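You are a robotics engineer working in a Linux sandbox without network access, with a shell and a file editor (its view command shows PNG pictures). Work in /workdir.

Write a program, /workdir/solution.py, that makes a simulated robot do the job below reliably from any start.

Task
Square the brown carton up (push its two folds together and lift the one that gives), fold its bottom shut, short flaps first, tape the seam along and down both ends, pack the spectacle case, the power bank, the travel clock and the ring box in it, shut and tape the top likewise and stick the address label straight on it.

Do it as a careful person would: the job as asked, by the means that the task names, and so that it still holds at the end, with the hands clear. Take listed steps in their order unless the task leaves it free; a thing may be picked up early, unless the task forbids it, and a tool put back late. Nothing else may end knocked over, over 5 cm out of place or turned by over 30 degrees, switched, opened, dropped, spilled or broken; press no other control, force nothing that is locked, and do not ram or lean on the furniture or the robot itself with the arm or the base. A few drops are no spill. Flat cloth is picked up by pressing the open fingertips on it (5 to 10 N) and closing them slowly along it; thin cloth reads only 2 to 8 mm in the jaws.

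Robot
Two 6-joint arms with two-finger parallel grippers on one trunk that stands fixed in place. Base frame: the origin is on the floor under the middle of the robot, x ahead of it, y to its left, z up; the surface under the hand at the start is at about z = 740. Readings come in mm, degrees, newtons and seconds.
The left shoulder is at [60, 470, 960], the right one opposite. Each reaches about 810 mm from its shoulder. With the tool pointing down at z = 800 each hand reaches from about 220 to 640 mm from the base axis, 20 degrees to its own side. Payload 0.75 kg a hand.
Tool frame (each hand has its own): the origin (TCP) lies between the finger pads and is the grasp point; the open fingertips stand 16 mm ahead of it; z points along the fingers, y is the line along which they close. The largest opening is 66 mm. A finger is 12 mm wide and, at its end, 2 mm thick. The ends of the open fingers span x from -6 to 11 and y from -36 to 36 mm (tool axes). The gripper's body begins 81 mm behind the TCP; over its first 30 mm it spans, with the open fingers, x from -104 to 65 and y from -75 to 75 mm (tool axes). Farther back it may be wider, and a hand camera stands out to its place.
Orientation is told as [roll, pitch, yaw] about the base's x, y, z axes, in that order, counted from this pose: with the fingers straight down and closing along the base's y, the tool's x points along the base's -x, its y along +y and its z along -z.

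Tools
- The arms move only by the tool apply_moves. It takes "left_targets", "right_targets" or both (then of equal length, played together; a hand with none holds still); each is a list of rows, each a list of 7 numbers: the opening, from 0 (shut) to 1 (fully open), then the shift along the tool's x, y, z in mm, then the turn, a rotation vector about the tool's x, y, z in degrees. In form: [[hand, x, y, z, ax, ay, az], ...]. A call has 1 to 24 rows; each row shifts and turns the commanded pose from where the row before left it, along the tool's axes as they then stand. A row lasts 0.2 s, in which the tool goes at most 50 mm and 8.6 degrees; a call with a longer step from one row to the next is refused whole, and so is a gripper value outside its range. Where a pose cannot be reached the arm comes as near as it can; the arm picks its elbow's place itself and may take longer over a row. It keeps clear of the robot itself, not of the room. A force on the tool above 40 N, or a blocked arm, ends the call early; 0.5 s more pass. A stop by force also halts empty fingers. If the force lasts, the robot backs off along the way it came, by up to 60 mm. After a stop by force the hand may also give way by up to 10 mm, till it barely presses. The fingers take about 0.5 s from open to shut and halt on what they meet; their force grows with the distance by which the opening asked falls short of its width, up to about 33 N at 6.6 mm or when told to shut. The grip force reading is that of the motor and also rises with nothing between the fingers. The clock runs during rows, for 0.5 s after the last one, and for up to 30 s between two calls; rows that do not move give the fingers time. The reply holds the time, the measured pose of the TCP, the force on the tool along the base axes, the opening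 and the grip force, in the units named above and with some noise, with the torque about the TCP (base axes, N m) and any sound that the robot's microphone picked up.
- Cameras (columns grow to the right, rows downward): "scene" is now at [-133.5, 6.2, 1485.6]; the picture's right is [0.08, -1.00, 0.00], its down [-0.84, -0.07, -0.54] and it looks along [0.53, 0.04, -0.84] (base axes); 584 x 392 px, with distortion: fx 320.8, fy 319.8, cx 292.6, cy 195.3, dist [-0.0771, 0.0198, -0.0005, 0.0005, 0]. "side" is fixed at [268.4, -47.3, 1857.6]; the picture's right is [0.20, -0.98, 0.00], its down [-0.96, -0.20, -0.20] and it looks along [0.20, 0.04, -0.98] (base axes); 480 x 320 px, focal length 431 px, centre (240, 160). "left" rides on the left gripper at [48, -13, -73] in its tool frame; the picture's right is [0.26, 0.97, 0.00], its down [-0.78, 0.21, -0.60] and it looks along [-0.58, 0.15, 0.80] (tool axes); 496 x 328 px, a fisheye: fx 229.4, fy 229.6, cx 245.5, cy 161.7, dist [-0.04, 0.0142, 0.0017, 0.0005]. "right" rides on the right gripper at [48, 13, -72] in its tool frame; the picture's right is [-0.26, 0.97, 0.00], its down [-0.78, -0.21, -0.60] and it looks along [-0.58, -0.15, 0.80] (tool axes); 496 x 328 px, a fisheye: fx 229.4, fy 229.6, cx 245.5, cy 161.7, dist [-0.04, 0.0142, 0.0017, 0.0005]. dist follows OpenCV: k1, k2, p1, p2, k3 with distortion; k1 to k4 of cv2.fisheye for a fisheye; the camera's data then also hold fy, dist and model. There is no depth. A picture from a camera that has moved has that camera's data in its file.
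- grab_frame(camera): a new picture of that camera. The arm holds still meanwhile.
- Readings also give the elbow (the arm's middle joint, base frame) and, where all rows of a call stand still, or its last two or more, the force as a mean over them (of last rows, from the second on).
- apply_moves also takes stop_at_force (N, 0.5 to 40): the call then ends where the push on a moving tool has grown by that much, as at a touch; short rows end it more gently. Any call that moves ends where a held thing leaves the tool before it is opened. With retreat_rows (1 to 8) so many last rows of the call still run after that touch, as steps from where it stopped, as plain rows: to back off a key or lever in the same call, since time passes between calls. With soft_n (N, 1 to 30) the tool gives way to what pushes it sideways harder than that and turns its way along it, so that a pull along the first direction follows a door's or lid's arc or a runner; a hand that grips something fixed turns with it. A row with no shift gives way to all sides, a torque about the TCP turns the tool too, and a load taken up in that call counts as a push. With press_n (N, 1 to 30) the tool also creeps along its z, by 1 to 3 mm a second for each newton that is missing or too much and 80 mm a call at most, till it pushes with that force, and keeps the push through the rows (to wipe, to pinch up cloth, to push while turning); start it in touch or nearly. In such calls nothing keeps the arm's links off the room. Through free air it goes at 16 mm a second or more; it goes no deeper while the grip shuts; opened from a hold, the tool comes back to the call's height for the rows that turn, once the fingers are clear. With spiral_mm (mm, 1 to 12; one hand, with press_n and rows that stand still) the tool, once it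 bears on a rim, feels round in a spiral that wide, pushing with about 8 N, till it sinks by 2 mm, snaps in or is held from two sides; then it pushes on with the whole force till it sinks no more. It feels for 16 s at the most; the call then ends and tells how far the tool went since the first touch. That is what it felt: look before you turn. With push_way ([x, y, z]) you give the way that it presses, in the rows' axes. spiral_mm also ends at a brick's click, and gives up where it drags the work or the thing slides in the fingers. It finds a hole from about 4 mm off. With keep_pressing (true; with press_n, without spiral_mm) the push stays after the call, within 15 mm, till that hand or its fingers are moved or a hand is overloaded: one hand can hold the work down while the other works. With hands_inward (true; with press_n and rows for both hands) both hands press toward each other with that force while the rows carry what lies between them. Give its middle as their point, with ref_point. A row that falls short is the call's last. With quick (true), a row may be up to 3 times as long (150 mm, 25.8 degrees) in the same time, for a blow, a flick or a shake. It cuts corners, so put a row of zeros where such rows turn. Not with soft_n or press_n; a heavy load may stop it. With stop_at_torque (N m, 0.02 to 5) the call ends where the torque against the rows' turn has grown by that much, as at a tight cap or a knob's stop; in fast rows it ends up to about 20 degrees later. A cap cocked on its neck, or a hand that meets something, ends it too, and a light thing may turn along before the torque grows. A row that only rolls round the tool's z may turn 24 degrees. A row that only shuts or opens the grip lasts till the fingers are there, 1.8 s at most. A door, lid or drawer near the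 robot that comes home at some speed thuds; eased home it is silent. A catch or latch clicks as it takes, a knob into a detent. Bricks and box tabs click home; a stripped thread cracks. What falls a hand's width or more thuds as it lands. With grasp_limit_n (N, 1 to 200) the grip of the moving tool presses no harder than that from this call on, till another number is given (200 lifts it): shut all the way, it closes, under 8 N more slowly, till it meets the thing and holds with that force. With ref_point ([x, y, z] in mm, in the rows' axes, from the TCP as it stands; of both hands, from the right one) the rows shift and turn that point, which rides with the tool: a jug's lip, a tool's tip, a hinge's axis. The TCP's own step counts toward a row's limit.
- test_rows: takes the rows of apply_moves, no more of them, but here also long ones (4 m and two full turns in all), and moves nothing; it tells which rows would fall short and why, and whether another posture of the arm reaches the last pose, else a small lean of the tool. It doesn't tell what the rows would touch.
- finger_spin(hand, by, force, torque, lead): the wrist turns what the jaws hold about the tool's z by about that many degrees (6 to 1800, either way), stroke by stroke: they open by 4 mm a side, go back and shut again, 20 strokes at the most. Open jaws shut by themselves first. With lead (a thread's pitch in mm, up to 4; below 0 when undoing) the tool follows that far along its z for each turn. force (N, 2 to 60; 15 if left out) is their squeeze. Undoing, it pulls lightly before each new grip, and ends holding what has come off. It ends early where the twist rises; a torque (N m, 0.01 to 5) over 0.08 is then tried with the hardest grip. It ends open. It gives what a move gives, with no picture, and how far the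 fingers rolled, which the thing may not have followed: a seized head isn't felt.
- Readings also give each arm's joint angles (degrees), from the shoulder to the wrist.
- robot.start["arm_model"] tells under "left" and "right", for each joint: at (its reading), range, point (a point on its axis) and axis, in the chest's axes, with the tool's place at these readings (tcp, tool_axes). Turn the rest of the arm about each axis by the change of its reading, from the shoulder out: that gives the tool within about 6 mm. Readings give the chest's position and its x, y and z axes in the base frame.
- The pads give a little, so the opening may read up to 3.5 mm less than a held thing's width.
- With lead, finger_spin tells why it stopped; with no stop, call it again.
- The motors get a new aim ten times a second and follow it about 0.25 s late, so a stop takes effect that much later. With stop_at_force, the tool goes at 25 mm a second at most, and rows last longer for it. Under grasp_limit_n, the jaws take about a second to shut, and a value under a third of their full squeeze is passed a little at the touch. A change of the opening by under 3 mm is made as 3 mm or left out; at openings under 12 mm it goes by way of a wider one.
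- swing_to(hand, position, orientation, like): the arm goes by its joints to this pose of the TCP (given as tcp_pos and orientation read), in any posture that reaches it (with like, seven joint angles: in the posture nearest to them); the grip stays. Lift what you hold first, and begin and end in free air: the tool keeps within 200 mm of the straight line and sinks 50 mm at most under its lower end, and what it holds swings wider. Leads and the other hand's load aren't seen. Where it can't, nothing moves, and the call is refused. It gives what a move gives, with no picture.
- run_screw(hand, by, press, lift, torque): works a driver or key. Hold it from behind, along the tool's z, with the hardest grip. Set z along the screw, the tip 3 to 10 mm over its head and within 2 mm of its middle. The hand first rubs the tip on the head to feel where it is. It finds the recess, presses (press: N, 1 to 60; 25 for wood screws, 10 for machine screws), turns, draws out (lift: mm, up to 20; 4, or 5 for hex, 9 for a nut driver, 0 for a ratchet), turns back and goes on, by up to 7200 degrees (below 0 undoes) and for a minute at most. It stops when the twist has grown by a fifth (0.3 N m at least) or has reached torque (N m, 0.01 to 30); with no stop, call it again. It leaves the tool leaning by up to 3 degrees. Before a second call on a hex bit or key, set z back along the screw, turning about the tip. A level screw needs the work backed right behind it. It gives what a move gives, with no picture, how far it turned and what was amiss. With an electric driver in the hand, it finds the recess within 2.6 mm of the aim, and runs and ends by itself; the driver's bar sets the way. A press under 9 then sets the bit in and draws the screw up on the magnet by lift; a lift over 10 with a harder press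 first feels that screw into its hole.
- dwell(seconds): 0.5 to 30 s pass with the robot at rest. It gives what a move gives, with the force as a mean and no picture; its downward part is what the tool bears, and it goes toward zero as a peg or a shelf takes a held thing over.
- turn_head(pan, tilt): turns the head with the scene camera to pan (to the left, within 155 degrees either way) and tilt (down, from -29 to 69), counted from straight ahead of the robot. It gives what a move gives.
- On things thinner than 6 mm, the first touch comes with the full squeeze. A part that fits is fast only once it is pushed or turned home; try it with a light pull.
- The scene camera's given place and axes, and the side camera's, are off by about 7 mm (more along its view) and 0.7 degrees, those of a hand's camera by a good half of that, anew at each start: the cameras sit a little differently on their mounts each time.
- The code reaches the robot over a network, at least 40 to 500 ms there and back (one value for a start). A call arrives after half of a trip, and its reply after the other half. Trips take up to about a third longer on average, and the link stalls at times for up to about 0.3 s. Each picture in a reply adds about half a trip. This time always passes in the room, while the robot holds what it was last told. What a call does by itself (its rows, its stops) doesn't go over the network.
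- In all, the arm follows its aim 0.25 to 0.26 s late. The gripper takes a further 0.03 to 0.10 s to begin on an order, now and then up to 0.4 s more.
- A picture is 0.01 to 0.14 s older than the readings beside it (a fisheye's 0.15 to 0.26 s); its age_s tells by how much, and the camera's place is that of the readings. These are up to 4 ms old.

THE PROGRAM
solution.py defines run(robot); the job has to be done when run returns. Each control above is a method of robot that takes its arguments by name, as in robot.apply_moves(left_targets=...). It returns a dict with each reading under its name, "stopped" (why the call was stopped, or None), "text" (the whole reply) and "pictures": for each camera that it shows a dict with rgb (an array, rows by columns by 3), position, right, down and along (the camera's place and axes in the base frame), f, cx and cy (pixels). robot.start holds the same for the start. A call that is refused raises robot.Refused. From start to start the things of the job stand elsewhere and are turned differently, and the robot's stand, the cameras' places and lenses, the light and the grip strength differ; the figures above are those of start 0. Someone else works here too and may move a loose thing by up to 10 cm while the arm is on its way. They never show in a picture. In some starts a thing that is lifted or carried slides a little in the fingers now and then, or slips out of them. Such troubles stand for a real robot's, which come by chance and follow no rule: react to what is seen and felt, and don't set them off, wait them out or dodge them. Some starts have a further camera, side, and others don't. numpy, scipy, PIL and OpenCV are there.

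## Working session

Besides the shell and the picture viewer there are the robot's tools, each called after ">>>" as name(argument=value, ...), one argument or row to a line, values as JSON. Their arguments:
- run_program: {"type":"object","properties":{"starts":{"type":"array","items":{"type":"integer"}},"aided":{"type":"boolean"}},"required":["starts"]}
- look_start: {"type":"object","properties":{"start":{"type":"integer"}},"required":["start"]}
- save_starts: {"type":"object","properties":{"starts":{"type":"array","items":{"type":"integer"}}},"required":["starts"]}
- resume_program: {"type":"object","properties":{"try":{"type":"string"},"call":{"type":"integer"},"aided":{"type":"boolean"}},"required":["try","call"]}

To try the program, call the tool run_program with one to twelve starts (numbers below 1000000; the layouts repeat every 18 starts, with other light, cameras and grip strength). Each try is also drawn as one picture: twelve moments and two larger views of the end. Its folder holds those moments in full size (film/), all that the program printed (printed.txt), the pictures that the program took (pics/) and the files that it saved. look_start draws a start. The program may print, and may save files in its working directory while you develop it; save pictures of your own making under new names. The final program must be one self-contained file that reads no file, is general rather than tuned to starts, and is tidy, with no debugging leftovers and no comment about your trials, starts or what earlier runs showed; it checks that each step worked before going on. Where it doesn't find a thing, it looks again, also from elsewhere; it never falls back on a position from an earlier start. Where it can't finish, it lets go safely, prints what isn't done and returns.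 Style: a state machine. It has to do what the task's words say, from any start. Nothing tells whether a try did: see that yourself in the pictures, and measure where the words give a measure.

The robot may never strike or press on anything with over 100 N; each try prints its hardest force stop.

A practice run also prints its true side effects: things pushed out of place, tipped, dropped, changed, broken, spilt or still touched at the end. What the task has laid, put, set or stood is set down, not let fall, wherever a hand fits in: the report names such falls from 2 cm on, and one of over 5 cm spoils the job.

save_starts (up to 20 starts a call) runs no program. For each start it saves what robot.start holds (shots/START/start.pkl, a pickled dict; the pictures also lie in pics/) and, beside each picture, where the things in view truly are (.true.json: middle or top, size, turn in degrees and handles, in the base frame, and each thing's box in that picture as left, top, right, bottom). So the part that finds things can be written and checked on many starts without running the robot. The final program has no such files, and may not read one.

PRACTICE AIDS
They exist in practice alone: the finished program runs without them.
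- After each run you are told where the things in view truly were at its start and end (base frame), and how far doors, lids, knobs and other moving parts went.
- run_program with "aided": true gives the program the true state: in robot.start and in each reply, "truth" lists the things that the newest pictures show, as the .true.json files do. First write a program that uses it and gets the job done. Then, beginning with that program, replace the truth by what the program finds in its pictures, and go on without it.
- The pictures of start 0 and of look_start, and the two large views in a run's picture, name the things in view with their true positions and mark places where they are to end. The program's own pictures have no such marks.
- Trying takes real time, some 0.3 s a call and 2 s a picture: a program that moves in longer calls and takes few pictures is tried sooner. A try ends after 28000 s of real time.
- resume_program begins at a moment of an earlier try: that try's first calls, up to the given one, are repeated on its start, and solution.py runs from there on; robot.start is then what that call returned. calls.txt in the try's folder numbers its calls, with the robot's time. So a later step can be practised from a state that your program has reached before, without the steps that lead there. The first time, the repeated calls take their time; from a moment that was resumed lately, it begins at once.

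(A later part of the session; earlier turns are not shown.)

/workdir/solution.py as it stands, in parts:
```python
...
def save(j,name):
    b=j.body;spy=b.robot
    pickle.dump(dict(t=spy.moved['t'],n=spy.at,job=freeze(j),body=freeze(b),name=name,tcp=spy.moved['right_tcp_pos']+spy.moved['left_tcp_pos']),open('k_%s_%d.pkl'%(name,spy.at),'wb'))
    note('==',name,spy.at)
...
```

>>> run_program(
  starts=[72,73,74,75,76,77,81,83,84,85,87,88],
)

```text
start 72: the program ran to its end; ended at 1550 s after 651 calls; force stops 0; side effects: none; picture: runs/099_start72/film.png
truly, at the start (base frame, mm): spectacle case middle [312.0, 275.0, 757.0], turned -97.0 degrees; brown carton inside top [432.0, 23.0, 828.0], turned -95.0 degrees; power bank middle [462.0, 357.0, 751.0], turned 173.0 degrees; travel clock middle [353.0, 469.0, 753.0], turned 147.0 degrees; ring box middle [418.0, 224.0, 757.0], turned -161.0 degrees; address label middle [642.0, -410.0, 815.0], turned -60.0 degrees; brown carton back bottom flap middle [369.0, -142.0, 752.0], turned to 0.0 degrees (shut 90.0, open 0.0); brown carton front bottom flap middle [383.0, 27.0, 742.0], turned to 0.0 degrees (shut 90.0, open 0.0); brown carton left bottom flap middle [389.0, 62.0, 749.0], turned to 0.0 degrees (shut 90.0, open 0.0); brown carton back wall middle [462.0, -150.0, 752.0], turned to 178.0 degrees (shut 90.0, open 0.0); brown carton left wall middle [479.0, 54.0, 749.0], turned to 2.0 degrees (shut 90.0, open 0.0); brown carton back top flap middle [556.0, -157.0, 752.0], turned to 0.0 degrees (shut 90.0, open 0.0); brown carton front top flap middle [570.0, 12.0, 742.0], turned to 0.0 degrees (shut 90.0, open 0.0); brown carton left top flap middle [569.0, 47.0, 749.0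], turned to 0.0 degrees (shut 90.0, open 0.0); red tape gun middle [421.0, -398.0, 769.0], turned 49.0 degrees
truly, at the end (base frame, mm): brown carton middle [307.0, -156.0, 792.0], turned 143.0 degrees; spectacle case middle [352.0, -80.0, 762.0], turned -127.0 degrees; brown carton inside top [359.0, -86.0, 748.0], turned 143.0 degrees; power bank middle [413.0, -122.0, 758.0], turned -38.0 degrees; travel clock middle [302.0, -39.0, 760.0], turned -128.0 degrees; ring box middle [356.0, -78.0, 796.0], turned 143.0 degrees; address label middle [329.0, -119.0, 845.0], turned -126.0 degrees
truly, parts that move: brown carton back bottom flap turns from 90 (shut) to 0 (open) degrees: 0 at the start, 0 to 90.3 on the way, 90 at the end; brown carton front bottom flap turns from 90 (shut) to 0 (open) degrees: 0 at the start, 0 to 90.3 on the way, 90 at the end; brown carton left bottom flap turns from 90 (shut) to 0 (open) degrees: 0 at the start, -0.1 to 149.4 on the way, 89.7 at the end; brown carton back wall turns from 90 (shut) to 0 (open) degrees: 178 at the start, 45.2 to 178 on the way, 90.6 at the end; brown carton left wall turns from 90 (shut) to 0 (open) degrees: 2 at the start, 2 to 134.8 on the way, 89.4 at the end; brown carton back top flap turns from 90 (shut) to 0 (open) degrees: 0 at the start, -1.1 to 90.3 on the way, 90.1 at the end; brown carton front top flap turns from 90 (shut) to 0 (open) degrees: 0 at the start, 0 to 90.3 on the way, 90.2 at the end; brown carton left top flap turns from 90 (shut) to 0 (open) degrees: 0 at the start, -0.6 to 143.6 on the way, 89.9 at the end
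  laid [1.2 1.2 0.4]
done

start 73: the program ran to its end; ended at 1511 s after 649 calls; force stops 0; side effects: none; picture: runs/099_start73/film.png
truly, at the start (base frame, mm): brown carton middle [445.0, 45.0, 742.0], turned -90.0 degrees; spectacle case middle [370.0, 235.0, 757.0], turned -2.0 degrees; brown carton inside top [400.0, 45.0, 828.0], turned -90.0 degrees; power bank middle [486.0, 354.0, 751.0], turned -85.0 degrees; travel clock middle [381.0, 326.0, 753.0], turned 92.0 degrees; ring box middle [322.0, 421.0, 757.0], turned 148.0 degrees; address label middle [605.0, -410.0, 815.0], turned -90.0 degrees; brown carton front bottom flap middle [351.0, 45.0, 742.0], turned to 0.0 degrees (shut 90.0, open 0.0); brown carton left bottom flap middle [355.0, 80.0, 749.0], turned to 0.0 degrees (shut 90.0, open 0.0); brown carton back bottom flap middle [351.0, -125.0, 752.0], turned to 0.0 degrees (shut 90.0, open 0.0); brown carton left wall middle [445.0, 80.0, 749.0], turned to 2.0 degrees (shut 90.0, open 0.0); brown carton back wall middle [445.0, -125.0, 752.0], turned to 178.0 degrees (shut 90.0, open 0.0); brown carton front top flap middle [539.0, 45.0, 742.0], turned to 0.0 degrees (shut 90.0, open 0.0); brown carton left top flap middle [535.0, 80.0, 749.0], turned to 0.0 degrees (shut 90.0, open 0.0); brown carton back top flap middle [539.0, -125.0, 752.0], turned to 0.0 degrees (shut 90.0, open 0.0); red tape gun middle [411.0, -396.0, 769.0], turned 45.0 degrees
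truly, at the end (base frame, mm): brown carton middle [306.0, -153.0, 792.0], turned 142.0 degrees; spectacle case middle [351.0, -77.0, 762.0], turned -128.0 degrees; brown carton inside top [359.0, -84.0, 748.0], turned 142.0 degrees; power bank middle [411.0, -123.0, 758.0], turned 142.0 degrees; travel clock middle [304.0, -37.0, 760.0], turned -128.0 degrees; ring box middle [358.0, -82.0, 796.0], turned 52.0 degrees; address label middle [320.0, -122.0, 845.0], turned -132.0 degrees
truly, parts that move: brown carton front bottom flap turns from 90 (shut) to 0 (open) degrees: 0 at the start, 0 to 90.4 on the way, 90 at the end; brown carton left bottom flap turns from 90 (shut) to 0 (open) degrees: 0 at the start, -0.3 to 147.8 on the way, 89.7 at the end; brown carton back bottom flap turns from 90 (shut) to 0 (open) degrees: 0 at the start, 0 to 90.4 on the way, 90 at the end; brown carton left wall turns from 90 (shut) to 0 (open) degrees: 2 at the start, 2 to 134.3 on the way, 89.8 at the end; brown carton back wall turns from 90 (shut) to 0 (open) degrees: 178 at the start, 45.7 to 178 on the way, 90.2 at the end; brown carton front top flap turns from 90 (shut) to 0 (open) degrees: 0 at the start, 0 to 90.3 on the way, 90.1 at the end; brown carton left top flap turns from 90 (shut) to 0 (open) degrees: 0 at the start, -0.8 to 143.7 on the way, 89.8 at the end; brown carton back top flap turns from 90 (shut) to 0 (open) degrees: 0 at the start, -1.4 to 90.3 on the way, 90.1 at the end
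FAILED lay_label: the carton was moved 620
  laid [-2.5  3.8 -0.2]
done

start 74: the program ran to its end; ended at 1679 s after 659 calls; force stops 0; side effects: none; picture: runs/099_start74/film.png
truly, at the start (base frame, mm): brown carton middle [463.0, 13.0, 742.0], turned -119.0 degrees; spectacle case middle [355.0, 240.0, 757.0], turned 14.0 degrees; brown carton inside top [424.0, 34.0, 828.0], turned -119.0 degrees; power bank middle [434.0, 351.0, 751.0], turned 99.0 degrees; travel clock middle [560.0, 360.0, 753.0], turned -4.0 degrees; ring box middle [549.0, 258.0, 757.0], turned -47.0 degrees; address label middle [664.0, -377.0, 815.0], turned -115.0 degrees; brown carton back bottom flap middle [298.0, -90.0, 752.0], turned to 0.0 degrees (shut 90.0, open 0.0); brown carton back wall middle [380.0, -136.0, 752.0], turned to 178.0 degrees (shut 90.0, open 0.0); brown carton front bottom flap middle [381.0, 58.0, 742.0], turned to 0.0 degrees (shut 90.0, open 0.0); brown carton back top flap middle [462.0, -181.0, 752.0], turned to 0.0 degrees (shut 90.0, open 0.0); brown carton left bottom flap middle [402.0, 87.0, 749.0], turned to 0.0 degrees (shut 90.0, open 0.0); brown carton left wall middle [480.0, 43.0, 749.0], turned to 2.0 degrees (shut 90.0, open 0.0); brown carton front top flap middle [545.0, -33.0, 742.0], turned to 0.0 degrees (shut 90.0, open 0.0); brown carton left top flap middle [559.0, -1.0, 749.0], turned to 0.0 degrees (shut 90.0, open 0.0); red tape gun middle [433.0, -401.0, 769.0], turned 39.0 degrees
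truly, at the end (base frame, mm): brown carton middle [307.0, -155.0, 792.0], turned 141.0 degrees; spectacle case middle [356.0, -80.0, 762.0], turned -131.0 degrees; brown carton inside top [362.0, -87.0, 748.0], turned 141.0 degrees; power bank middle [416.0, -128.0, 758.0], turned -40.0 degrees; travel clock middle [307.0, -37.0, 760.0], turned 51.0 degrees; ring box middle [359.0, -81.0, 796.0], turned -128.0 degrees; address label middle [326.0, -125.0, 845.0], turned -133.0 degrees
truly, parts that move: brown carton back bottom flap turns from 90 (shut) to 0 (open) degrees: 0 at the start, 0 to 90.3 on the way, 90 at the end; brown carton back wall turns from 90 (shut) to 0 (open) degrees: 178 at the start, 45.4 to 178 on the way, 90.1 at the end; brown carton front bottom flap turns from 90 (shut) to 0 (open) degrees: 0 at the start, 0 to 90.3 on the way, 90 at the end; brown carton back top flap turns from 90 (shut) to 0 (open) degrees: 0 at the start, -0.1 to 90.4 on the way, 90 at the end; brown carton left bottom flap turns from 90 (shut) to 0 (open) degrees: 0 at the start, -0.3 to 148.2 on the way, 89.7 at the end; brown carton left wall turns from 90 (shut) to 0 (open) degrees: 2 at the start, 2 to 134.6 on the way, 89.9 at the end; brown carton front top flap turns from 90 (shut) to 0 (open) degrees: 0 at the start, -0.3 to 90.4 on the way, 90.1 at the end; brown carton left top flap turns from 90 (shut) to 0 (open) degrees: 0 at the start, -0.9 to 143.8 on the way, 89.9 at the end
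FAILED lay_label: the carton was moved 631
  laid [-3.  -0.3 -1. ]
done

start 75: the program ran to its end; ended at 1594 s after 659 calls; force stops 0; side effects: none; picture: runs/099_start75/film.png
truly, at the start (base frame, mm): spectacle case middle [449.0, 235.0, 757.0], turned 16.0 degrees; brown carton inside top [455.0, 16.0, 828.0], turned -94.0 degrees; power bank middle [585.0, 333.0, 751.0], turned -65.0 degrees; travel clock middle [317.0, 258.0, 753.0], turned 83.0 degrees; ring box middle [486.0, 355.0, 757.0], turned -104.0 degrees; address label middle [644.0, -387.0, 815.0], turned -86.0 degrees; brown carton back bottom flap middle [395.0, -150.0, 752.0], turned to 0.0 degrees (shut 90.0, open 0.0); brown carton front bottom flap middle [406.0, 19.0, 742.0], turned to 0.0 degrees (shut 90.0, open 0.0); brown carton left bottom flap middle [412.0, 54.0, 749.0], turned to 0.0 degrees (shut 90.0, open 0.0); brown carton back wall middle [489.0, -156.0, 752.0], turned to 178.0 degrees (shut 90.0, open 0.0); brown carton left wall middle [502.0, 48.0, 749.0], turned to 2.0 degrees (shut 90.0, open 0.0); brown carton back top flap middle [582.0, -163.0, 752.0], turned to 0.0 degrees (shut 90.0, open 0.0); brown carton front top flap middle [593.0, 7.0, 742.0], turned to 0.0 degrees (shut 90.0, open 0.0); brown carton left top flap middle [592.0, 42.0, 749.0], turned to 0.0 degrees (shut 90.0, open 0.0); red tape gun middle [399.0, -410.0, 769.0], turned 44.0 degrees
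truly, at the end (base frame, mm): brown carton middle [308.0, -155.0, 792.0], turned 142.0 degrees; spectacle case middle [354.0, -82.0, 762.0], turned -129.0 degrees; brown carton inside top [362.0, -87.0, 748.0], turned 142.0 degrees; power bank middle [413.0, -128.0, 758.0], turned -38.0 degrees; travel clock middle [306.0, -40.0, 760.0], turned 142.0 degrees; ring box middle [357.0, -84.0, 796.0], turned 143.0 degrees; address label middle [329.0, -121.0, 845.0], turned -128.0 degrees
truly, parts that move: brown carton back bottom flap turns from 90 (shut) to 0 (open) degrees: 0 at the start, 0 to 90.4 on the way, 90 at the end; brown carton front bottom flap turns from 90 (shut) to 0 (open) degrees: 0 at the start, 0 to 90.4 on the way, 90 at the end; brown carton left bottom flap turns from 90 (shut) to 0 (open) degrees: 0 at the start, -0.5 to 147 on the way, 89.7 at the end; brown carton back wall turns from 90 (shut) to 0 (open) degrees: 178 at the start, 45.1 to 178 on the way, 90 at the end; brown carton left wall turns from 90 (shut) to 0 (open) degrees: 2 at the start, 2 to 134.9 on the way, 90 at the end; brown carton back top flap turns from 90 (shut) to 0 (open) degrees: 0 at the start, -0.5 to 90.3 on the way, 90 at the end; brown carton front top flap turns from 90 (shut) to 0 (open) degrees: 0 at the start, -0.8 to 90.3 on the way, 90.2 at the end; brown carton left top flap turns from 90 (shut) to 0 (open) degrees: 0 at the start, -1.2 to 143.7 on the way, 89.9 at the end
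  laid [-4.3  4.5 -0.7]
done

start 76: the program ran to its end; ended at 1697 s after 652 calls; force stops 0; side effects: none; picture: runs/099_start76/film.png
truly, at the start (base frame, mm): brown carton middle [387.0, 34.0, 742.0], turned -78.0 degrees; spectacle case middle [345.0, 267.0, 757.0], turned -2.0 degrees; brown carton inside top [343.0, 24.0, 828.0], turned -78.0 degrees; power bank middle [529.0, 354.0, 751.0], turned -167.0 degrees; travel clock middle [312.0, 360.0, 753.0], turned 125.0 degrees; ring box middle [584.0, 262.0, 757.0], turned 163.0 degrees; address label middle [674.0, -356.0, 815.0], turned -95.0 degrees; brown carton front bottom flap middle [295.0, 13.0, 742.0], turned to 0.0 degrees (shut 90.0, open 0.0); brown carton left bottom flap middle [291.0, 49.0, 749.0], turned to 0.0 degrees (shut 90.0, open 0.0); brown carton left wall middle [379.0, 68.0, 749.0], turned to 2.0 degrees (shut 90.0, open 0.0); brown carton back bottom flap middle [331.0, -152.0, 752.0], turned to 0.0 degrees (shut 90.0, open 0.0); brown carton back wall middle [423.0, -132.0, 752.0], turned to 178.0 degrees (shut 90.0, open 0.0); brown carton front top flap middle [478.0, 54.0, 742.0], turned to 0.0 degrees (shut 90.0, open 0.0); brown carton left top flap middle [467.0, 87.0, 749.0], turned to 0.0 degrees (shut 90.0, open 0.0); brown carton back top flap middle [514.0, -112.0, 752.0], turned to 0.0 degrees (shut 90.0, open 0.0); red tape gun middle [402.0, -375.0, 769.0], turned 46.0 degrees
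truly, at the end (base frame, mm): brown carton middle [305.0, -158.0, 792.0], turned 142.0 degrees; spectacle case middle [351.0, -86.0, 762.0], turned -128.0 degrees; brown carton inside top [358.0, -90.0, 748.0], turned 142.0 degrees; power bank middle [414.0, -128.0, 758.0], turned 143.0 degrees; travel clock middle [304.0, -43.0, 760.0], turned 142.0 degrees; ring box middle [357.0, -83.0, 796.0], turned 142.0 degrees; address label middle [332.0, -123.0, 845.0], turned -128.0 degrees
truly, parts that move: brown carton front bottom flap turns from 90 (shut) to 0 (open) degrees: 0 at the start, 0 to 90.3 on the way, 90 at the end; brown carton left bottom flap turns from 90 (shut) to 0 (open) degrees: 0 at the start, -0.8 to 147.8 on the way, 89.7 at the end; brown carton left wall turns from 90 (shut) to 0 (open) degrees: 2 at the start, 2 to 135 on the way, 89.4 at the end; brown carton back bottom flap turns from 90 (shut) to 0 (open) degrees: 0 at the start, 0 to 90.3 on the way, 90 at the end; brown carton back wall turns from 90 (shut) to 0 (open) degrees: 178 at the start, 45 to 178 on the way, 90.6 at the end; brown carton front top flap turns from 90 (shut) to 0 (open) degrees: 0 at the start, 0 to 90.3 on the way, 90 at the end; brown carton left top flap turns from 90 (shut) to 0 (open) degrees: 0 at the start, 0 to 143.8 on the way, 89.7 at the end; brown carton back top flap turns from 90 (shut) to 0 (open) degrees: 0 at the start, -1.2 to 90.3 on the way, 90 at the end
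514 row 6 (right hand): the held thing left the tool; the commanded pose is now the meas
FAILED take_gun: an arm was stopped 514
  laid [ 2.1  1.5 -0.7]
done

start 77: the program ran to its end; ended at 1396 s after 638 calls; force stops 0; side effects: none; picture: runs/099_start77/film.png
truly, at the start (base frame, mm): brown carton middle [464.0, 10.0, 742.0], turned -99.0 degrees; spectacle case middle [405.0, 270.0, 757.0], turned -96.0 degrees; brown carton inside top [420.0, 17.0, 828.0], turned -99.0 degrees; power bank middle [525.0, 428.0, 751.0], turned -51.0 degrees; travel clock middle [404.0, 424.0, 753.0], turned -155.0 degrees; ring box middle [604.0, 244.0, 757.0], turned -149.0 degrees; address label middle [719.0, -375.0, 815.0], turned -99.0 degrees; brown carton back bottom flap middle [344.0, -143.0, 752.0], turned to 0.0 degrees (shut 90.0, open 0.0); brown carton back wall middle [436.0, -158.0, 752.0], turned to 178.0 degrees (shut 90.0, open 0.0); brown carton front bottom flap middle [371.0, 25.0, 742.0], turned to 0.0 degrees (shut 90.0, open 0.0); brown carton left bottom flap middle [381.0, 59.0, 749.0], turned to 0.0 degrees (shut 90.0, open 0.0); brown carton left wall middle [469.0, 45.0, 749.0], turned to 2.0 degrees (shut 90.0, open 0.0); brown carton back top flap middle [529.0, -173.0, 752.0], turned to 0.0 degrees (shut 90.0, open 0.0); brown carton front top flap middle [556.0, -5.0, 742.0], turned to 0.0 degrees (shut 90.0, open 0.0); brown carton left top flap middle [558.0, 30.0, 749.0], turned to 0.0 degrees (shut 90.0, open 0.0); red tape gun middle [504.0, -379.0, 769.0], turned 48.0 degrees
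truly, at the end (base frame, mm): brown carton middle [310.0, -157.0, 792.0], turned 143.0 degrees; spectacle case middle [359.0, -80.0, 762.0], turned -130.0 degrees; brown carton inside top [362.0, -88.0, 748.0], turned 143.0 degrees; power bank middle [418.0, -129.0, 758.0], turned 142.0 degrees; travel clock middle [306.0, -40.0, 760.0], turned -38.0 degrees; ring box middle [360.0, -82.0, 796.0], turned -127.0 degrees; address label middle [329.0, -124.0, 845.0], turned -127.0 degrees
truly, parts that move: brown carton back bottom flap turns from 90 (shut) to 0 (open) degrees: 0 at the start, 0 to 90.3 on the way, 90 at the end; brown carton back wall turns from 90 (shut) to 0 (open) degrees: 178 at the start, 45 to 178 on the way, 90.3 at the end; brown carton front bottom flap turns from 90 (shut) to 0 (open) degrees: 0 at the start, 0 to 90.3 on the way, 90 at the end; brown carton left bottom flap turns from 90 (shut) to 0 (open) degrees: 0 at the start, -0.4 to 148.1 on the way, 89.7 at the end; brown carton left wall turns from 90 (shut) to 0 (open) degrees: 2 at the start, 2 to 135 on the way, 89.7 at the end; brown carton back top flap turns from 90 (shut) to 0 (open) degrees: 0 at the start, -2.7 to 90.3 on the way, 90.1 at the end; brown carton front top flap turns from 90 (shut) to 0 (open) degrees: 0 at the start, 0 to 90.3 on the way, 90.1 at the end; brown carton left top flap turns from 90 (shut) to 0 (open) degrees: 0 at the start, -0.9 to 143.7 on the way, 89.9 at the end
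  laid [-3.  -1.1 -0.2]
done

start 81: the program ran to its end; ended at 1713 s after 693 calls; force stops 0; side effects: none; picture: runs/099_start81/film.png
truly, at the start (base frame, mm): spectacle case middle [321.0, 231.0, 757.0], turned 5.0 degrees; brown carton inside top [405.0, 49.0, 828.0], turned -111.0 degrees; power bank middle [402.0, 361.0, 751.0], turned -115.0 degrees; travel clock middle [252.0, 315.0, 753.0], turned 88.0 degrees; ring box middle [290.0, 455.0, 757.0], turned -1.0 degrees; address label middle [566.0, -449.0, 815.0], turned -92.0 degrees; brown carton back bottom flap middle [300.0, -93.0, 752.0], turned to 0.0 degrees (shut 90.0, open 0.0); brown carton left bottom flap middle [375.0, 98.0, 749.0], turned to 0.0 degrees (shut 90.0, open 0.0); brown carton back wall middle [387.0, -126.0, 752.0], turned to 178.0 degrees (shut 90.0, open 0.0); brown carton front bottom flap middle [359.0, 66.0, 742.0], turned to 0.0 degrees (shut 90.0, open 0.0); brown carton left wall middle [459.0, 66.0, 749.0], turned to 2.0 degrees (shut 90.0, open 0.0); brown carton back top flap middle [475.0, -159.0, 752.0], turned to 0.0 degrees (shut 90.0, open 0.0); brown carton left top flap middle [544.0, 34.0, 749.0], turned to 0.0 degrees (shut 90.0, open 0.0); brown carton front top flap middle [535.0, 0.0, 742.0], turned to 0.0 degrees (shut 90.0, open 0.0)
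truly, at the end (base frame, mm): brown carton middle [313.0, -161.0, 792.0], turned 142.0 degrees; spectacle case middle [361.0, -86.0, 760.0], turned -128.0 degrees; brown carton inside top [366.0, -92.0, 748.0], turned 142.0 degrees; power bank middle [421.0, -132.0, 758.0], turned 140.0 degrees; travel clock middle [311.0, -45.0, 760.0], turned 50.0 degrees; ring box middle [365.0, -87.0, 794.0], turned -131.0 degrees; address label middle [335.0, -125.0, 845.0], turned -129.0 degrees
truly, parts that move: brown carton back bottom flap turns from 90 (shut) to 0 (open) degrees: 0 at the start, 0 to 90.3 on the way, 90 at the end; brown carton left bottom flap turns from 90 (shut) to 0 (open) degrees: 0 at the start, -1.3 to 148 on the way, 89.7 at the end; brown carton back wall turns from 90 (shut) to 0 (open) degrees: 178 at the start, 45 to 178 on the way, 90.7 at the end; brown carton front bottom flap turns from 90 (shut) to 0 (open) degrees: 0 at the start, 0 to 90.3 on the way, 90 at the end; brown carton left wall turns from 90 (shut) to 0 (open) degrees: 2 at the start, 2 to 135 on the way, 89.3 at the end; brown carton back top flap turns from 90 (shut) to 0 (open) degrees: 0 at the start, 0 to 90.3 on the way, 90 at the end; brown carton left top flap turns from 90 (shut) to 0 (open) degrees: 0 at the start, -0.9 to 143.7 on the way, 89.9 at the end; brown carton front top flap turns from 90 (shut) to 0 (open) degrees: 0 at the start, -0.5 to 90.3 on the way, 90.1 at the end
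214 row 5 (right hand): the held thing left the tool; the commanded pose is now the meas
FAILED take_gun: an arm was stopped 214
  laid [-2.3  1.2 -1. ]
done

start 83: the program ran to its end; ended at 1443 s after 631 calls; force stops 0; side effects: none; picture: runs/099_start83/film.png
truly, at the start (base frame, mm): spectacle case middle [384.0, 227.0, 757.0], turned 4.0 degrees; brown carton inside top [401.0, 29.0, 828.0], turned -103.0 degrees; power bank middle [574.0, 305.0, 751.0], turned -85.0 degrees; travel clock middle [377.0, 359.0, 753.0], turned 136.0 degrees; ring box middle [468.0, 337.0, 757.0], turned 85.0 degrees; address label middle [703.0, -361.0, 815.0], turned -117.0 degrees; brown carton back bottom flap middle [315.0, -126.0, 752.0], turned to 0.0 degrees (shut 90.0, open 0.0); brown carton front bottom flap middle [353.0, 39.0, 742.0], turned to 0.0 degrees (shut 90.0, open 0.0); brown carton left bottom flap middle [364.0, 73.0, 749.0], turned to 0.0 degrees (shut 90.0, open 0.0); brown carton back wall middle [407.0, -147.0, 752.0], turned to 178.0 degrees (shut 90.0, open 0.0); brown carton left wall middle [452.0, 53.0, 749.0], turned to 2.0 degrees (shut 90.0, open 0.0); brown carton back top flap middle [498.0, -168.0, 752.0], turned to 0.0 degrees (shut 90.0, open 0.0); brown carton front top flap middle [536.0, -2.0, 742.0], turned to 0.0 degrees (shut 90.0, open 0.0); brown carton left top flap middle [540.0, 33.0, 749.0], turned to 0.0 degrees (shut 90.0, open 0.0)
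truly, at the end (base frame, mm): brown carton middle [309.0, -152.0, 792.0], turned 144.0 degrees; spectacle case middle [354.0, -75.0, 762.0], turned -127.0 degrees; brown carton inside top [360.0, -82.0, 748.0], turned 144.0 degrees; power bank middle [414.0, -117.0, 758.0], turned -37.0 degrees; travel clock middle [305.0, -36.0, 760.0], turned -128.0 degrees; ring box middle [359.0, -76.0, 796.0], turned 53.0 degrees; address label middle [330.0, -115.0, 845.0], turned -127.0 degrees
truly, parts that move: brown carton back bottom flap turns from 90 (shut) to 0 (open) degrees: 0 at the start, 0 to 90.3 on the way, 90 at the end; brown carton front bottom flap turns from 90 (shut) to 0 (open) degrees: 0 at the start, 0 to 90.3 on the way, 90 at the end; brown carton left bottom flap turns from 90 (shut) to 0 (open) degrees: 0 at the start, -0.3 to 148.2 on the way, 89.7 at the end; brown carton back wall turns from 90 (shut) to 0 (open) degrees: 178 at the start, 45 to 178 on the way, 90.5 at the end; brown carton left wall turns from 90 (shut) to 0 (open) degrees: 2 at the start, 2 to 135 on the way, 89.5 at the end; brown carton back top flap turns from 90 (shut) to 0 (open) degrees: 0 at the start, 0 to 90.3 on the way, 90.1 at the end; brown carton front top flap turns from 90 (shut) to 0 (open) degrees: 0 at the start, 0 to 90.3 on the way, 90 at the end; brown carton left top flap turns from 90 (shut) to 0 (open) degrees: 0 at the start, -0.4 to 143.7 on the way, 89.8 at the end
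  laid [-2.7  3.  -0.2]
done

start 84: the program ran to its end; ended at 1583 s after 637 calls; force stops 0; side effects: none; picture: runs/099_start84/film.png
truly, at the start (base frame, mm): brown carton middle [353.0, 62.0, 742.0], turned -79.0 degrees; spectacle case middle [350.0, 266.0, 757.0], turned -17.0 degrees; brown carton inside top [309.0, 54.0, 828.0], turned -79.0 degrees; power bank middle [438.0, 388.0, 751.0], turned -66.0 degrees; travel clock middle [487.0, 261.0, 753.0], turned 83.0 degrees; ring box middle [609.0, 309.0, 757.0], turned 79.0 degrees; address label middle [725.0, -362.0, 815.0], turned -100.0 degrees; brown carton front bottom flap middle [261.0, 45.0, 742.0], turned to 0.0 degrees (shut 90.0, open 0.0); brown carton back bottom flap middle [293.0, -122.0, 752.0], turned to 0.0 degrees (shut 90.0, open 0.0); brown carton left bottom flap middle [258.0, 80.0, 749.0], turned to 0.0 degrees (shut 90.0, open 0.0); brown carton back wall middle [385.0, -105.0, 752.0], turned to 178.0 degrees (shut 90.0, open 0.0); brown carton left wall middle [347.0, 97.0, 749.0], turned to 2.0 degrees (shut 90.0, open 0.0); brown carton front top flap middle [445.0, 80.0, 742.0], turned to 0.0 degrees (shut 90.0, open 0.0); brown carton left top flap middle [435.0, 113.0, 749.0], turned to 0.0 degrees (shut 90.0, open 0.0); brown carton back top flap middle [477.0, -87.0, 752.0], turned to 0.0 degrees (shut 90.0, open 0.0)
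truly, at the end (base frame, mm): brown carton middle [302.0, -155.0, 792.0], turned 143.0 degrees; spectacle case middle [348.0, -82.0, 760.0], turned -128.0 degrees; brown carton inside top [354.0, -86.0, 748.0], turned 143.0 degrees; power bank middle [412.0, -124.0, 758.0], turned 142.0 degrees; travel clock middle [300.0, -39.0, 760.0], turned -129.0 degrees; ring box middle [350.0, -77.0, 794.0], turned 52.0 degrees; address label middle [326.0, -119.0, 845.0], turned -128.0 degrees
truly, parts that move: brown carton front bottom flap turns from 90 (shut) to 0 (open) degrees: 0 at the start, 0 to 90.3 on the way, 90 at the end; brown carton back bottom flap turns from 90 (shut) to 0 (open) degrees: 0 at the start, 0 to 90.3 on the way, 90 at the end; brown carton left bottom flap turns from 90 (shut) to 0 (open) degrees: 0 at the start, -0.4 to 148.2 on the way, 89.7 at the end; brown carton back wall turns from 90 (shut) to 0 (open) degrees: 178 at the start, 45 to 178 on the way, 90.6 at the end; brown carton left wall turns from 90 (shut) to 0 (open) degrees: 2 at the start, 2 to 135 on the way, 89.4 at the end; brown carton front top flap turns from 90 (shut) to 0 (open) degrees: 0 at the start, -0.5 to 90.3 on the way, 90.1 at the end; brown carton left top flap turns from 90 (shut) to 0 (open) degrees: 0 at the start, -0.5 to 143.7 on the way, 89.8 at the end; brown carton back top flap turns from 90 (shut) to 0 (open) degrees: 0 at the start, -1.5 to 90.3 on the way, 90 at the end
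  see 358 -91 145 87 0.43/23
FAILED fold_short: the carton is not where it should be 463
  laid [-0.1  2.1 -0.2]
done

start 85: the program ran to its end; ended at 1585 s after 648 calls; force stops 0; side effects: none; picture: runs/099_start85/film.png
truly, at the start (base frame, mm): brown carton middle [422.0, 46.0, 742.0], turned -94.0 degrees; spectacle case middle [352.0, 259.0, 757.0], turned -32.0 degrees; brown carton inside top [378.0, 48.0, 828.0], turned -94.0 degrees; power bank middle [612.0, 373.0, 751.0], turned -19.0 degrees; travel clock middle [299.0, 379.0, 753.0], turned -134.0 degrees; ring box middle [454.0, 417.0, 757.0], turned 130.0 degrees; address label middle [650.0, -352.0, 815.0], turned -116.0 degrees; brown carton back bottom flap middle [318.0, -118.0, 752.0], turned to 0.0 degrees (shut 90.0, open 0.0); brown carton front bottom flap middle [329.0, 52.0, 742.0], turned to 0.0 degrees (shut 90.0, open 0.0); brown carton left bottom flap middle [335.0, 87.0, 749.0], turned to 0.0 degrees (shut 90.0, open 0.0); brown carton back wall middle [411.0, -124.0, 752.0], turned to 178.0 degrees (shut 90.0, open 0.0); brown carton left wall middle [425.0, 81.0, 749.0], turned to 2.0 degrees (shut 90.0, open 0.0); brown carton back top flap middle [505.0, -130.0, 752.0], turned to 0.0 degrees (shut 90.0, open 0.0); brown carton front top flap middle [516.0, 39.0, 742.0], turned to 0.0 degrees (shut 90.0, open 0.0); brown carton left top flap middle [514.0, 75.0, 749.0], turned to 0.0 degrees (shut 90.0, open 0.0); red tape gun middle [455.0, -379.0, 769.0], turned 66.0 degrees
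truly, at the end (base frame, mm): brown carton middle [306.0, -156.0, 792.0], turned 143.0 degrees; spectacle case middle [354.0, -79.0, 762.0], turned -129.0 degrees; brown carton inside top [359.0, -88.0, 748.0], turned 143.0 degrees; power bank middle [413.0, -123.0, 758.0], turned -38.0 degrees; travel clock middle [302.0, -41.0, 760.0], turned -128.0 degrees; ring box middle [357.0, -82.0, 796.0], turned 54.0 degrees; address label middle [323.0, -124.0, 845.0], turned -131.0 degrees
truly, parts that move: brown carton back bottom flap turns from 90 (shut) to 0 (open) degrees: 0 at the start, 0 to 90.3 on the way, 90 at the end; brown carton front bottom flap turns from 90 (shut) to 0 (open) degrees: 0 at the start, 0 to 90.3 on the way, 90 at the end; brown carton left bottom flap turns from 90 (shut) to 0 (open) degrees: 0 at the start, -0.2 to 148.4 on the way, 89.7 at the end; brown carton back wall turns from 90 (shut) to 0 (open) degrees: 178 at the start, 45 to 178 on the way, 90.7 at the end; brown carton left wall turns from 90 (shut) to 0 (open) degrees: 2 at the start, 2 to 135 on the way, 89.3 at the end; brown carton back top flap turns from 90 (shut) to 0 (open) degrees: 0 at the start, -2.6 to 90.3 on the way, 90 at the end; brown carton front top flap turns from 90 (shut) to 0 (open) degrees: 0 at the start, -0.1 to 90.3 on the way, 90.1 at the end; brown carton left top flap turns from 90 (shut) to 0 (open) degrees: 0 at the start, -0.1 to 143.7 on the way, 89.8 at the end
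FAILED lay_label: the carton was moved 621
  laid [-4.2  2.4 -0.9]
done

start 87: the program ran to its end; ended at 1500 s after 675 calls; force stops 0; side effects: none; picture: runs/099_start87/film.png
truly, at the start (base frame, mm): brown carton middle [475.0, 44.0, 742.0], turned -93.0 degrees; spectacle case middle [385.0, 235.0, 757.0], turned 4.0 degrees; brown carton inside top [430.0, 46.0, 828.0], turned -93.0 degrees; power bank middle [444.0, 336.0, 751.0], turned 128.0 degrees; travel clock middle [307.0, 336.0, 753.0], turned -113.0 degrees; ring box middle [608.0, 263.0, 757.0], turned -150.0 degrees; address label middle [640.0, -454.0, 815.0], turned -72.0 degrees; brown carton back bottom flap middle [374.0, -121.0, 752.0], turned to 0.0 degrees (shut 90.0, open 0.0); brown carton front bottom flap middle [381.0, 48.0, 742.0], turned to 0.0 degrees (shut 90.0, open 0.0); brown carton back wall middle [467.0, -125.0, 752.0], turned to 178.0 degrees (shut 90.0, open 0.0); brown carton left bottom flap middle [387.0, 83.0, 749.0], turned to 0.0 degrees (shut 90.0, open 0.0); brown carton left wall middle [477.0, 79.0, 749.0], turned to 2.0 degrees (shut 90.0, open 0.0); brown carton back top flap middle [561.0, -130.0, 752.0], turned to 0.0 degrees (shut 90.0, open 0.0); brown carton left top flap middle [566.0, 75.0, 749.0], turned to 0.0 degrees (shut 90.0, open 0.0); brown carton front top flap middle [569.0, 40.0, 742.0], turned to 0.0 degrees (shut 90.0, open 0.0); red tape gun middle [437.0, -402.0, 769.0], turned 56.0 degrees
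truly, at the end (base frame, mm): brown carton middle [313.0, -159.0, 792.0], turned 143.0 degrees; spectacle case middle [359.0, -83.0, 762.0], turned -127.0 degrees; brown carton inside top [365.0, -89.0, 748.0], turned 143.0 degrees; power bank middle [419.0, -127.0, 758.0], turned -38.0 degrees; travel clock middle [305.0, -45.0, 760.0], turned -37.0 degrees; ring box middle [361.0, -86.0, 796.0], turned -126.0 degrees; address label middle [331.0, -122.0, 845.0], turned -126.0 degrees
truly, parts that move: brown carton back bottom flap turns from 90 (shut) to 0 (open) degrees: 0 at the start, 0 to 90.3 on the way, 90 at the end; brown carton front bottom flap turns from 90 (shut) to 0 (open) degrees: 0 at the start, 0 to 90.3 on the way, 90 at the end; brown carton back wall turns from 90 (shut) to 0 (open) degrees: 178 at the start, 45 to 178 on the way, 90.6 at the end; brown carton left bottom flap turns from 90 (shut) to 0 (open) degrees: 0 at the start, -1.1 to 148.2 on the way, 89.7 at the end; brown carton left wall turns from 90 (shut) to 0 (open) degrees: 2 at the start, 2 to 135 on the way, 89.4 at the end; brown carton back top flap turns from 90 (shut) to 0 (open) degrees: 0 at the start, -0.6 to 90.3 on the way, 90 at the end; brown carton left top flap turns from 90 (shut) to 0 (open) degrees: 0 at the start, -0.5 to 143.7 on the way, 89.8 at the end; brown carton front top flap turns from 90 (shut) to 0 (open) degrees: 0 at the start, 0 to 90.3 on the way, 90.1 at the end
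FAILED take_good: the travel clock was moved 397
  laid [-6.5  5.2 -0.2]
done

start 88: the program ran to its end; ended at 1494 s after 667 calls; force stops 0; side effects: none; picture: runs/099_start88/film.png
truly, at the start (base frame, mm): brown carton middle [358.0, 44.0, 742.0], turned -73.0 degrees; spectacle case middle [378.0, 264.0, 757.0], turned -9.0 degrees; brown carton inside top [316.0, 31.0, 828.0], turned -73.0 degrees; power bank middle [550.0, 306.0, 751.0], turned -95.0 degrees; travel clock middle [504.0, 435.0, 753.0], turned 115.0 degrees; ring box middle [411.0, 352.0, 757.0], turned -120.0 degrees; address label middle [659.0, -383.0, 815.0], turned -85.0 degrees; brown carton front bottom flap middle [268.0, 17.0, 742.0], turned to 0.0 degrees (shut 90.0, open 0.0); brown carton left bottom flap middle [262.0, 52.0, 749.0], turned to 0.0 degrees (shut 90.0, open 0.0); brown carton back bottom flap middle [317.0, -146.0, 752.0], turned to 0.0 degrees (shut 90.0, open 0.0); brown carton left wall middle [348.0, 78.0, 749.0], turned to 2.0 degrees (shut 90.0, open 0.0); brown carton back wall middle [407.0, -119.0, 752.0], turned to 178.0 degrees (shut 90.0, open 0.0); brown carton front top flap middle [448.0, 71.0, 742.0], turned to 0.0 degrees (shut 90.0, open 0.0); brown carton left top flap middle [434.0, 104.0, 749.0], turned to 0.0 degrees (shut 90.0, open 0.0); brown carton back top flap middle [497.0, -92.0, 752.0], turned to 0.0 degrees (shut 90.0, open 0.0); red tape gun middle [438.0, -425.0, 769.0], turned 58.0 degrees
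truly, at the end (base frame, mm): brown carton middle [306.0, -149.0, 792.0], turned 143.0 degrees; spectacle case middle [350.0, -74.0, 762.0], turned -127.0 degrees; brown carton inside top [358.0, -80.0, 748.0], turned 143.0 degrees; power bank middle [412.0, -118.0, 758.0], turned 142.0 degrees; travel clock middle [302.0, -35.0, 760.0], turned -128.0 degrees; ring box middle [357.0, -76.0, 796.0], turned 143.0 degrees; address label middle [326.0, -121.0, 845.0], turned -131.0 degrees
truly, parts that move: brown carton front bottom flap turns from 90 (shut) to 0 (open) degrees: 0 at the start, 0 to 90.3 on the way, 90 at the end; brown carton left bottom flap turns from 90 (shut) to 0 (open) degrees: 0 at the start, -1.4 to 148.5 on the way, 89.7 at the end; brown carton back bottom flap turns from 90 (shut) to 0 (open) degrees: 0 at the start, 0 to 90.3 on the way, 90 at the end; brown carton left wall turns from 90 (shut) to 0 (open) degrees: 2 at the start, 2 to 134.5 on the way, 89.3 at the end; brown carton back wall turns from 90 (shut) to 0 (open) degrees: 178 at the start, 45.5 to 178 on the way, 90.7 at the end; brown carton front top flap turns from 90 (shut) to 0 (open) degrees: 0 at the start, 0 to 90.3 on the way, 90.1 at the end; brown carton left top flap turns from 90 (shut) to 0 (open) degrees: 0 at the start, -0.3 to 143.6 on the way, 89.9 at the end; brown carton back top flap turns from 90 (shut) to 0 (open) degrees: 0 at the start, -0.3 to 90.3 on the way, 90.1 at the end
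FAILED square: the carton was moved 78
FAILED lay_label: the carton was moved 638
  laid [-1.5  1.1 -0.7]
done
```

```bash
cd /workdir; cp -r src src_bak4; cp solution.py sol_099.py; python3 -c "
from PIL import Image
im=Image.open('runs/099_start73/film.png');print(im.size);im.thumbnail((1300,1300));im.save('v/f.png')"; ls runs/099_start73/film runs/099_start73/pics | head -30
```

```text
(1280, 1000)
runs/099_start73/film:
00_0s.png
01_101s.png
02_325s.png
03_502s.png
04_691s.png
05_792s.png
06_941s.png
07_1010s.png
08_1078s.png
09_1176s.png
10_1388s.png
11_1511s.png

runs/099_start73/pics:
000_left.json
000_left.png
000_right.json
000_right.png
000_scene.json
000_scene.png
000_side.json
000_side.png
006_scene.json
006_scene.png
012_left.json
012_left.png
017_left.json
017_left.png
021_left.json
```

View /workdir/v/f.png

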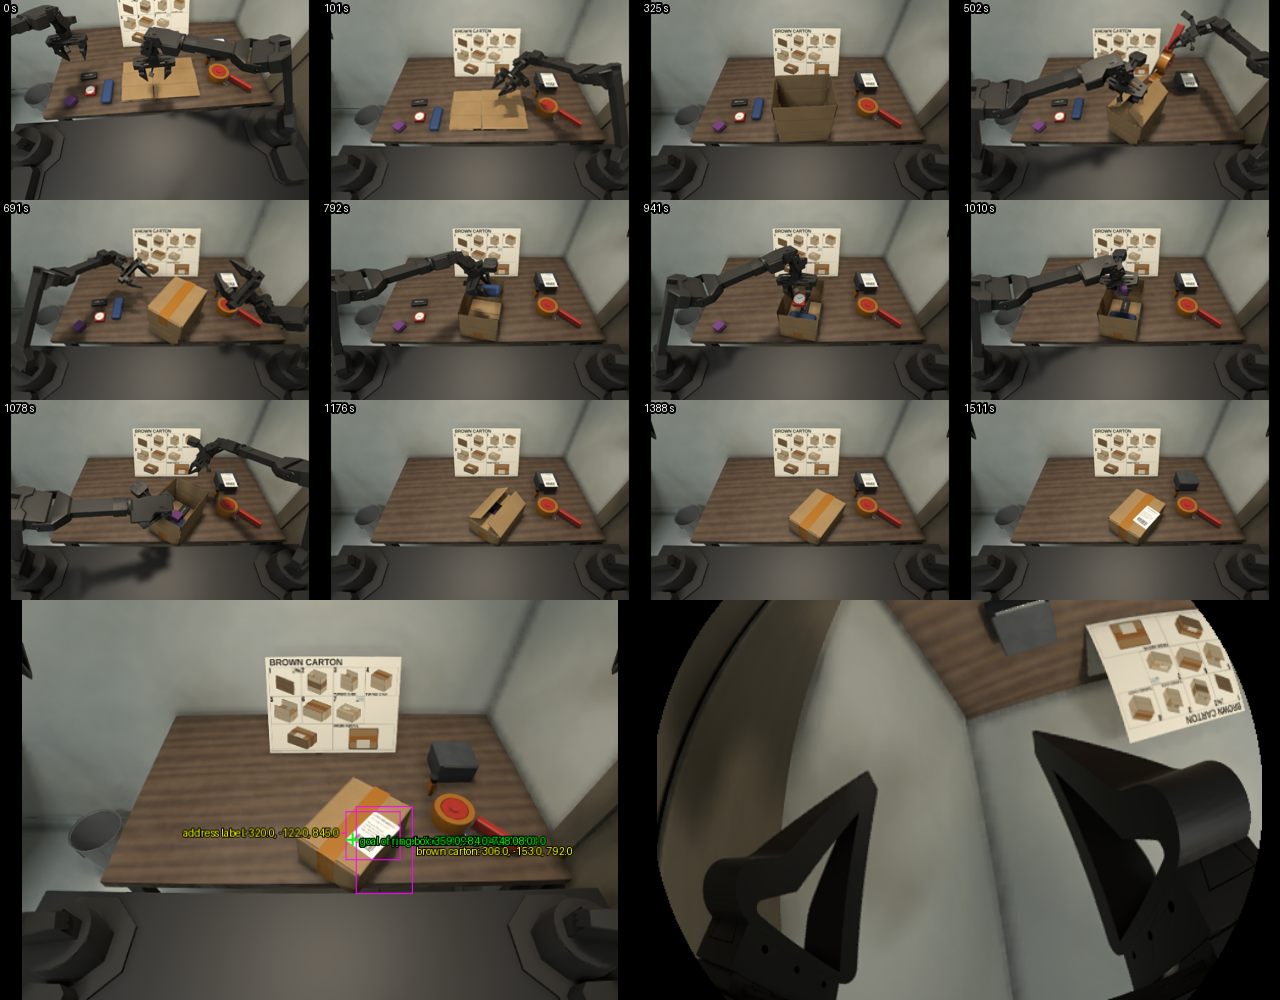

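```bash
cd /workdir && ls runs/099_start73/pics | grep png | tail -14; tail -22 runs/099_start73/notes.txt; ls runs/099_start73/pics | grep png | head -20 | tr '\n' ' '; ls v | tail -30 | tr '\n' ' '
```

```text
558_right.png
566_right.png
571_right.png
573_scene.png
621_right.png
632_scene.png
633_scene.png
637_right.png
640_scene.png
644_right.png
659_right.png
663_scene.png
665_scene.png
675_right.png
== lay_gun 573
  seat [  5.   1. -10.] 0.50 [ 5.  1. -1.] 0.49 tilt 58 [42. -2.]
== check_tape 586
  see 356 -87 143 88 84 90 89 90 0.71/75
  tape [21 21 21 21 21 21 21 20 20 19 19]
  tape [19 17 17]
  tape [24 25 23]
== peel_label 596
  label scene [ 607.7 -417.     0.3] 1.00/26
  label right [ 603.7 -413.7    0.1] 0.93/51
  label right [ 603.7 -413.7    0.1] 0.00/0
== lay_label 615
  see 351 -95 138 85 0.63/17
  see 354 -93 138 85 0.59/16
== smooth_label 629
  label right [ 318.9 -124.   -42.3] 0.96/54
  press -6.0 6.0
  press -6.0 9.0
  press -6.0 10.0
  press -6.0 5.0
  press -6.0 7.0
== None 646
000_left.png 000_right.png 000_scene.png 000_side.png 006_scene.png 012_left.png 017_left.png 021_left.png 026_left.png 030_left.png 034_left.png 042_right.png 047_right.png 051_right.png 056_right.png 060_right.png 064_right.png 067_scene.png 069_scene.png 071_scene.png a.png b.png c.png f.png m.png 
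```

```bash
cd /workdir && python3 -c "
from PIL import Image
import glob
d='runs/099_start73/pics/'
a=Image.open(d+'663_scene.png').convert('RGB');b=Image.open(d+'632_scene.png').convert('RGB');c=Image.open(d+'675_right.png').convert('RGB')
W=Image.new('RGB',(1300,900))
W.paste(a.crop((240,110,440,300)).resize((600,570),Image.LANCZOS),(0,0))
W.paste(b.crop((230,50,400,160)).resize((680,440),Image.LANCZOS),(610,0))
W.paste(c,(0,572));W.paste(b.crop((240,140,440,300)).resize((560,448),Image.LANCZOS),(700,450));W.save('v/f.png')"
```

```text
(no output)
```

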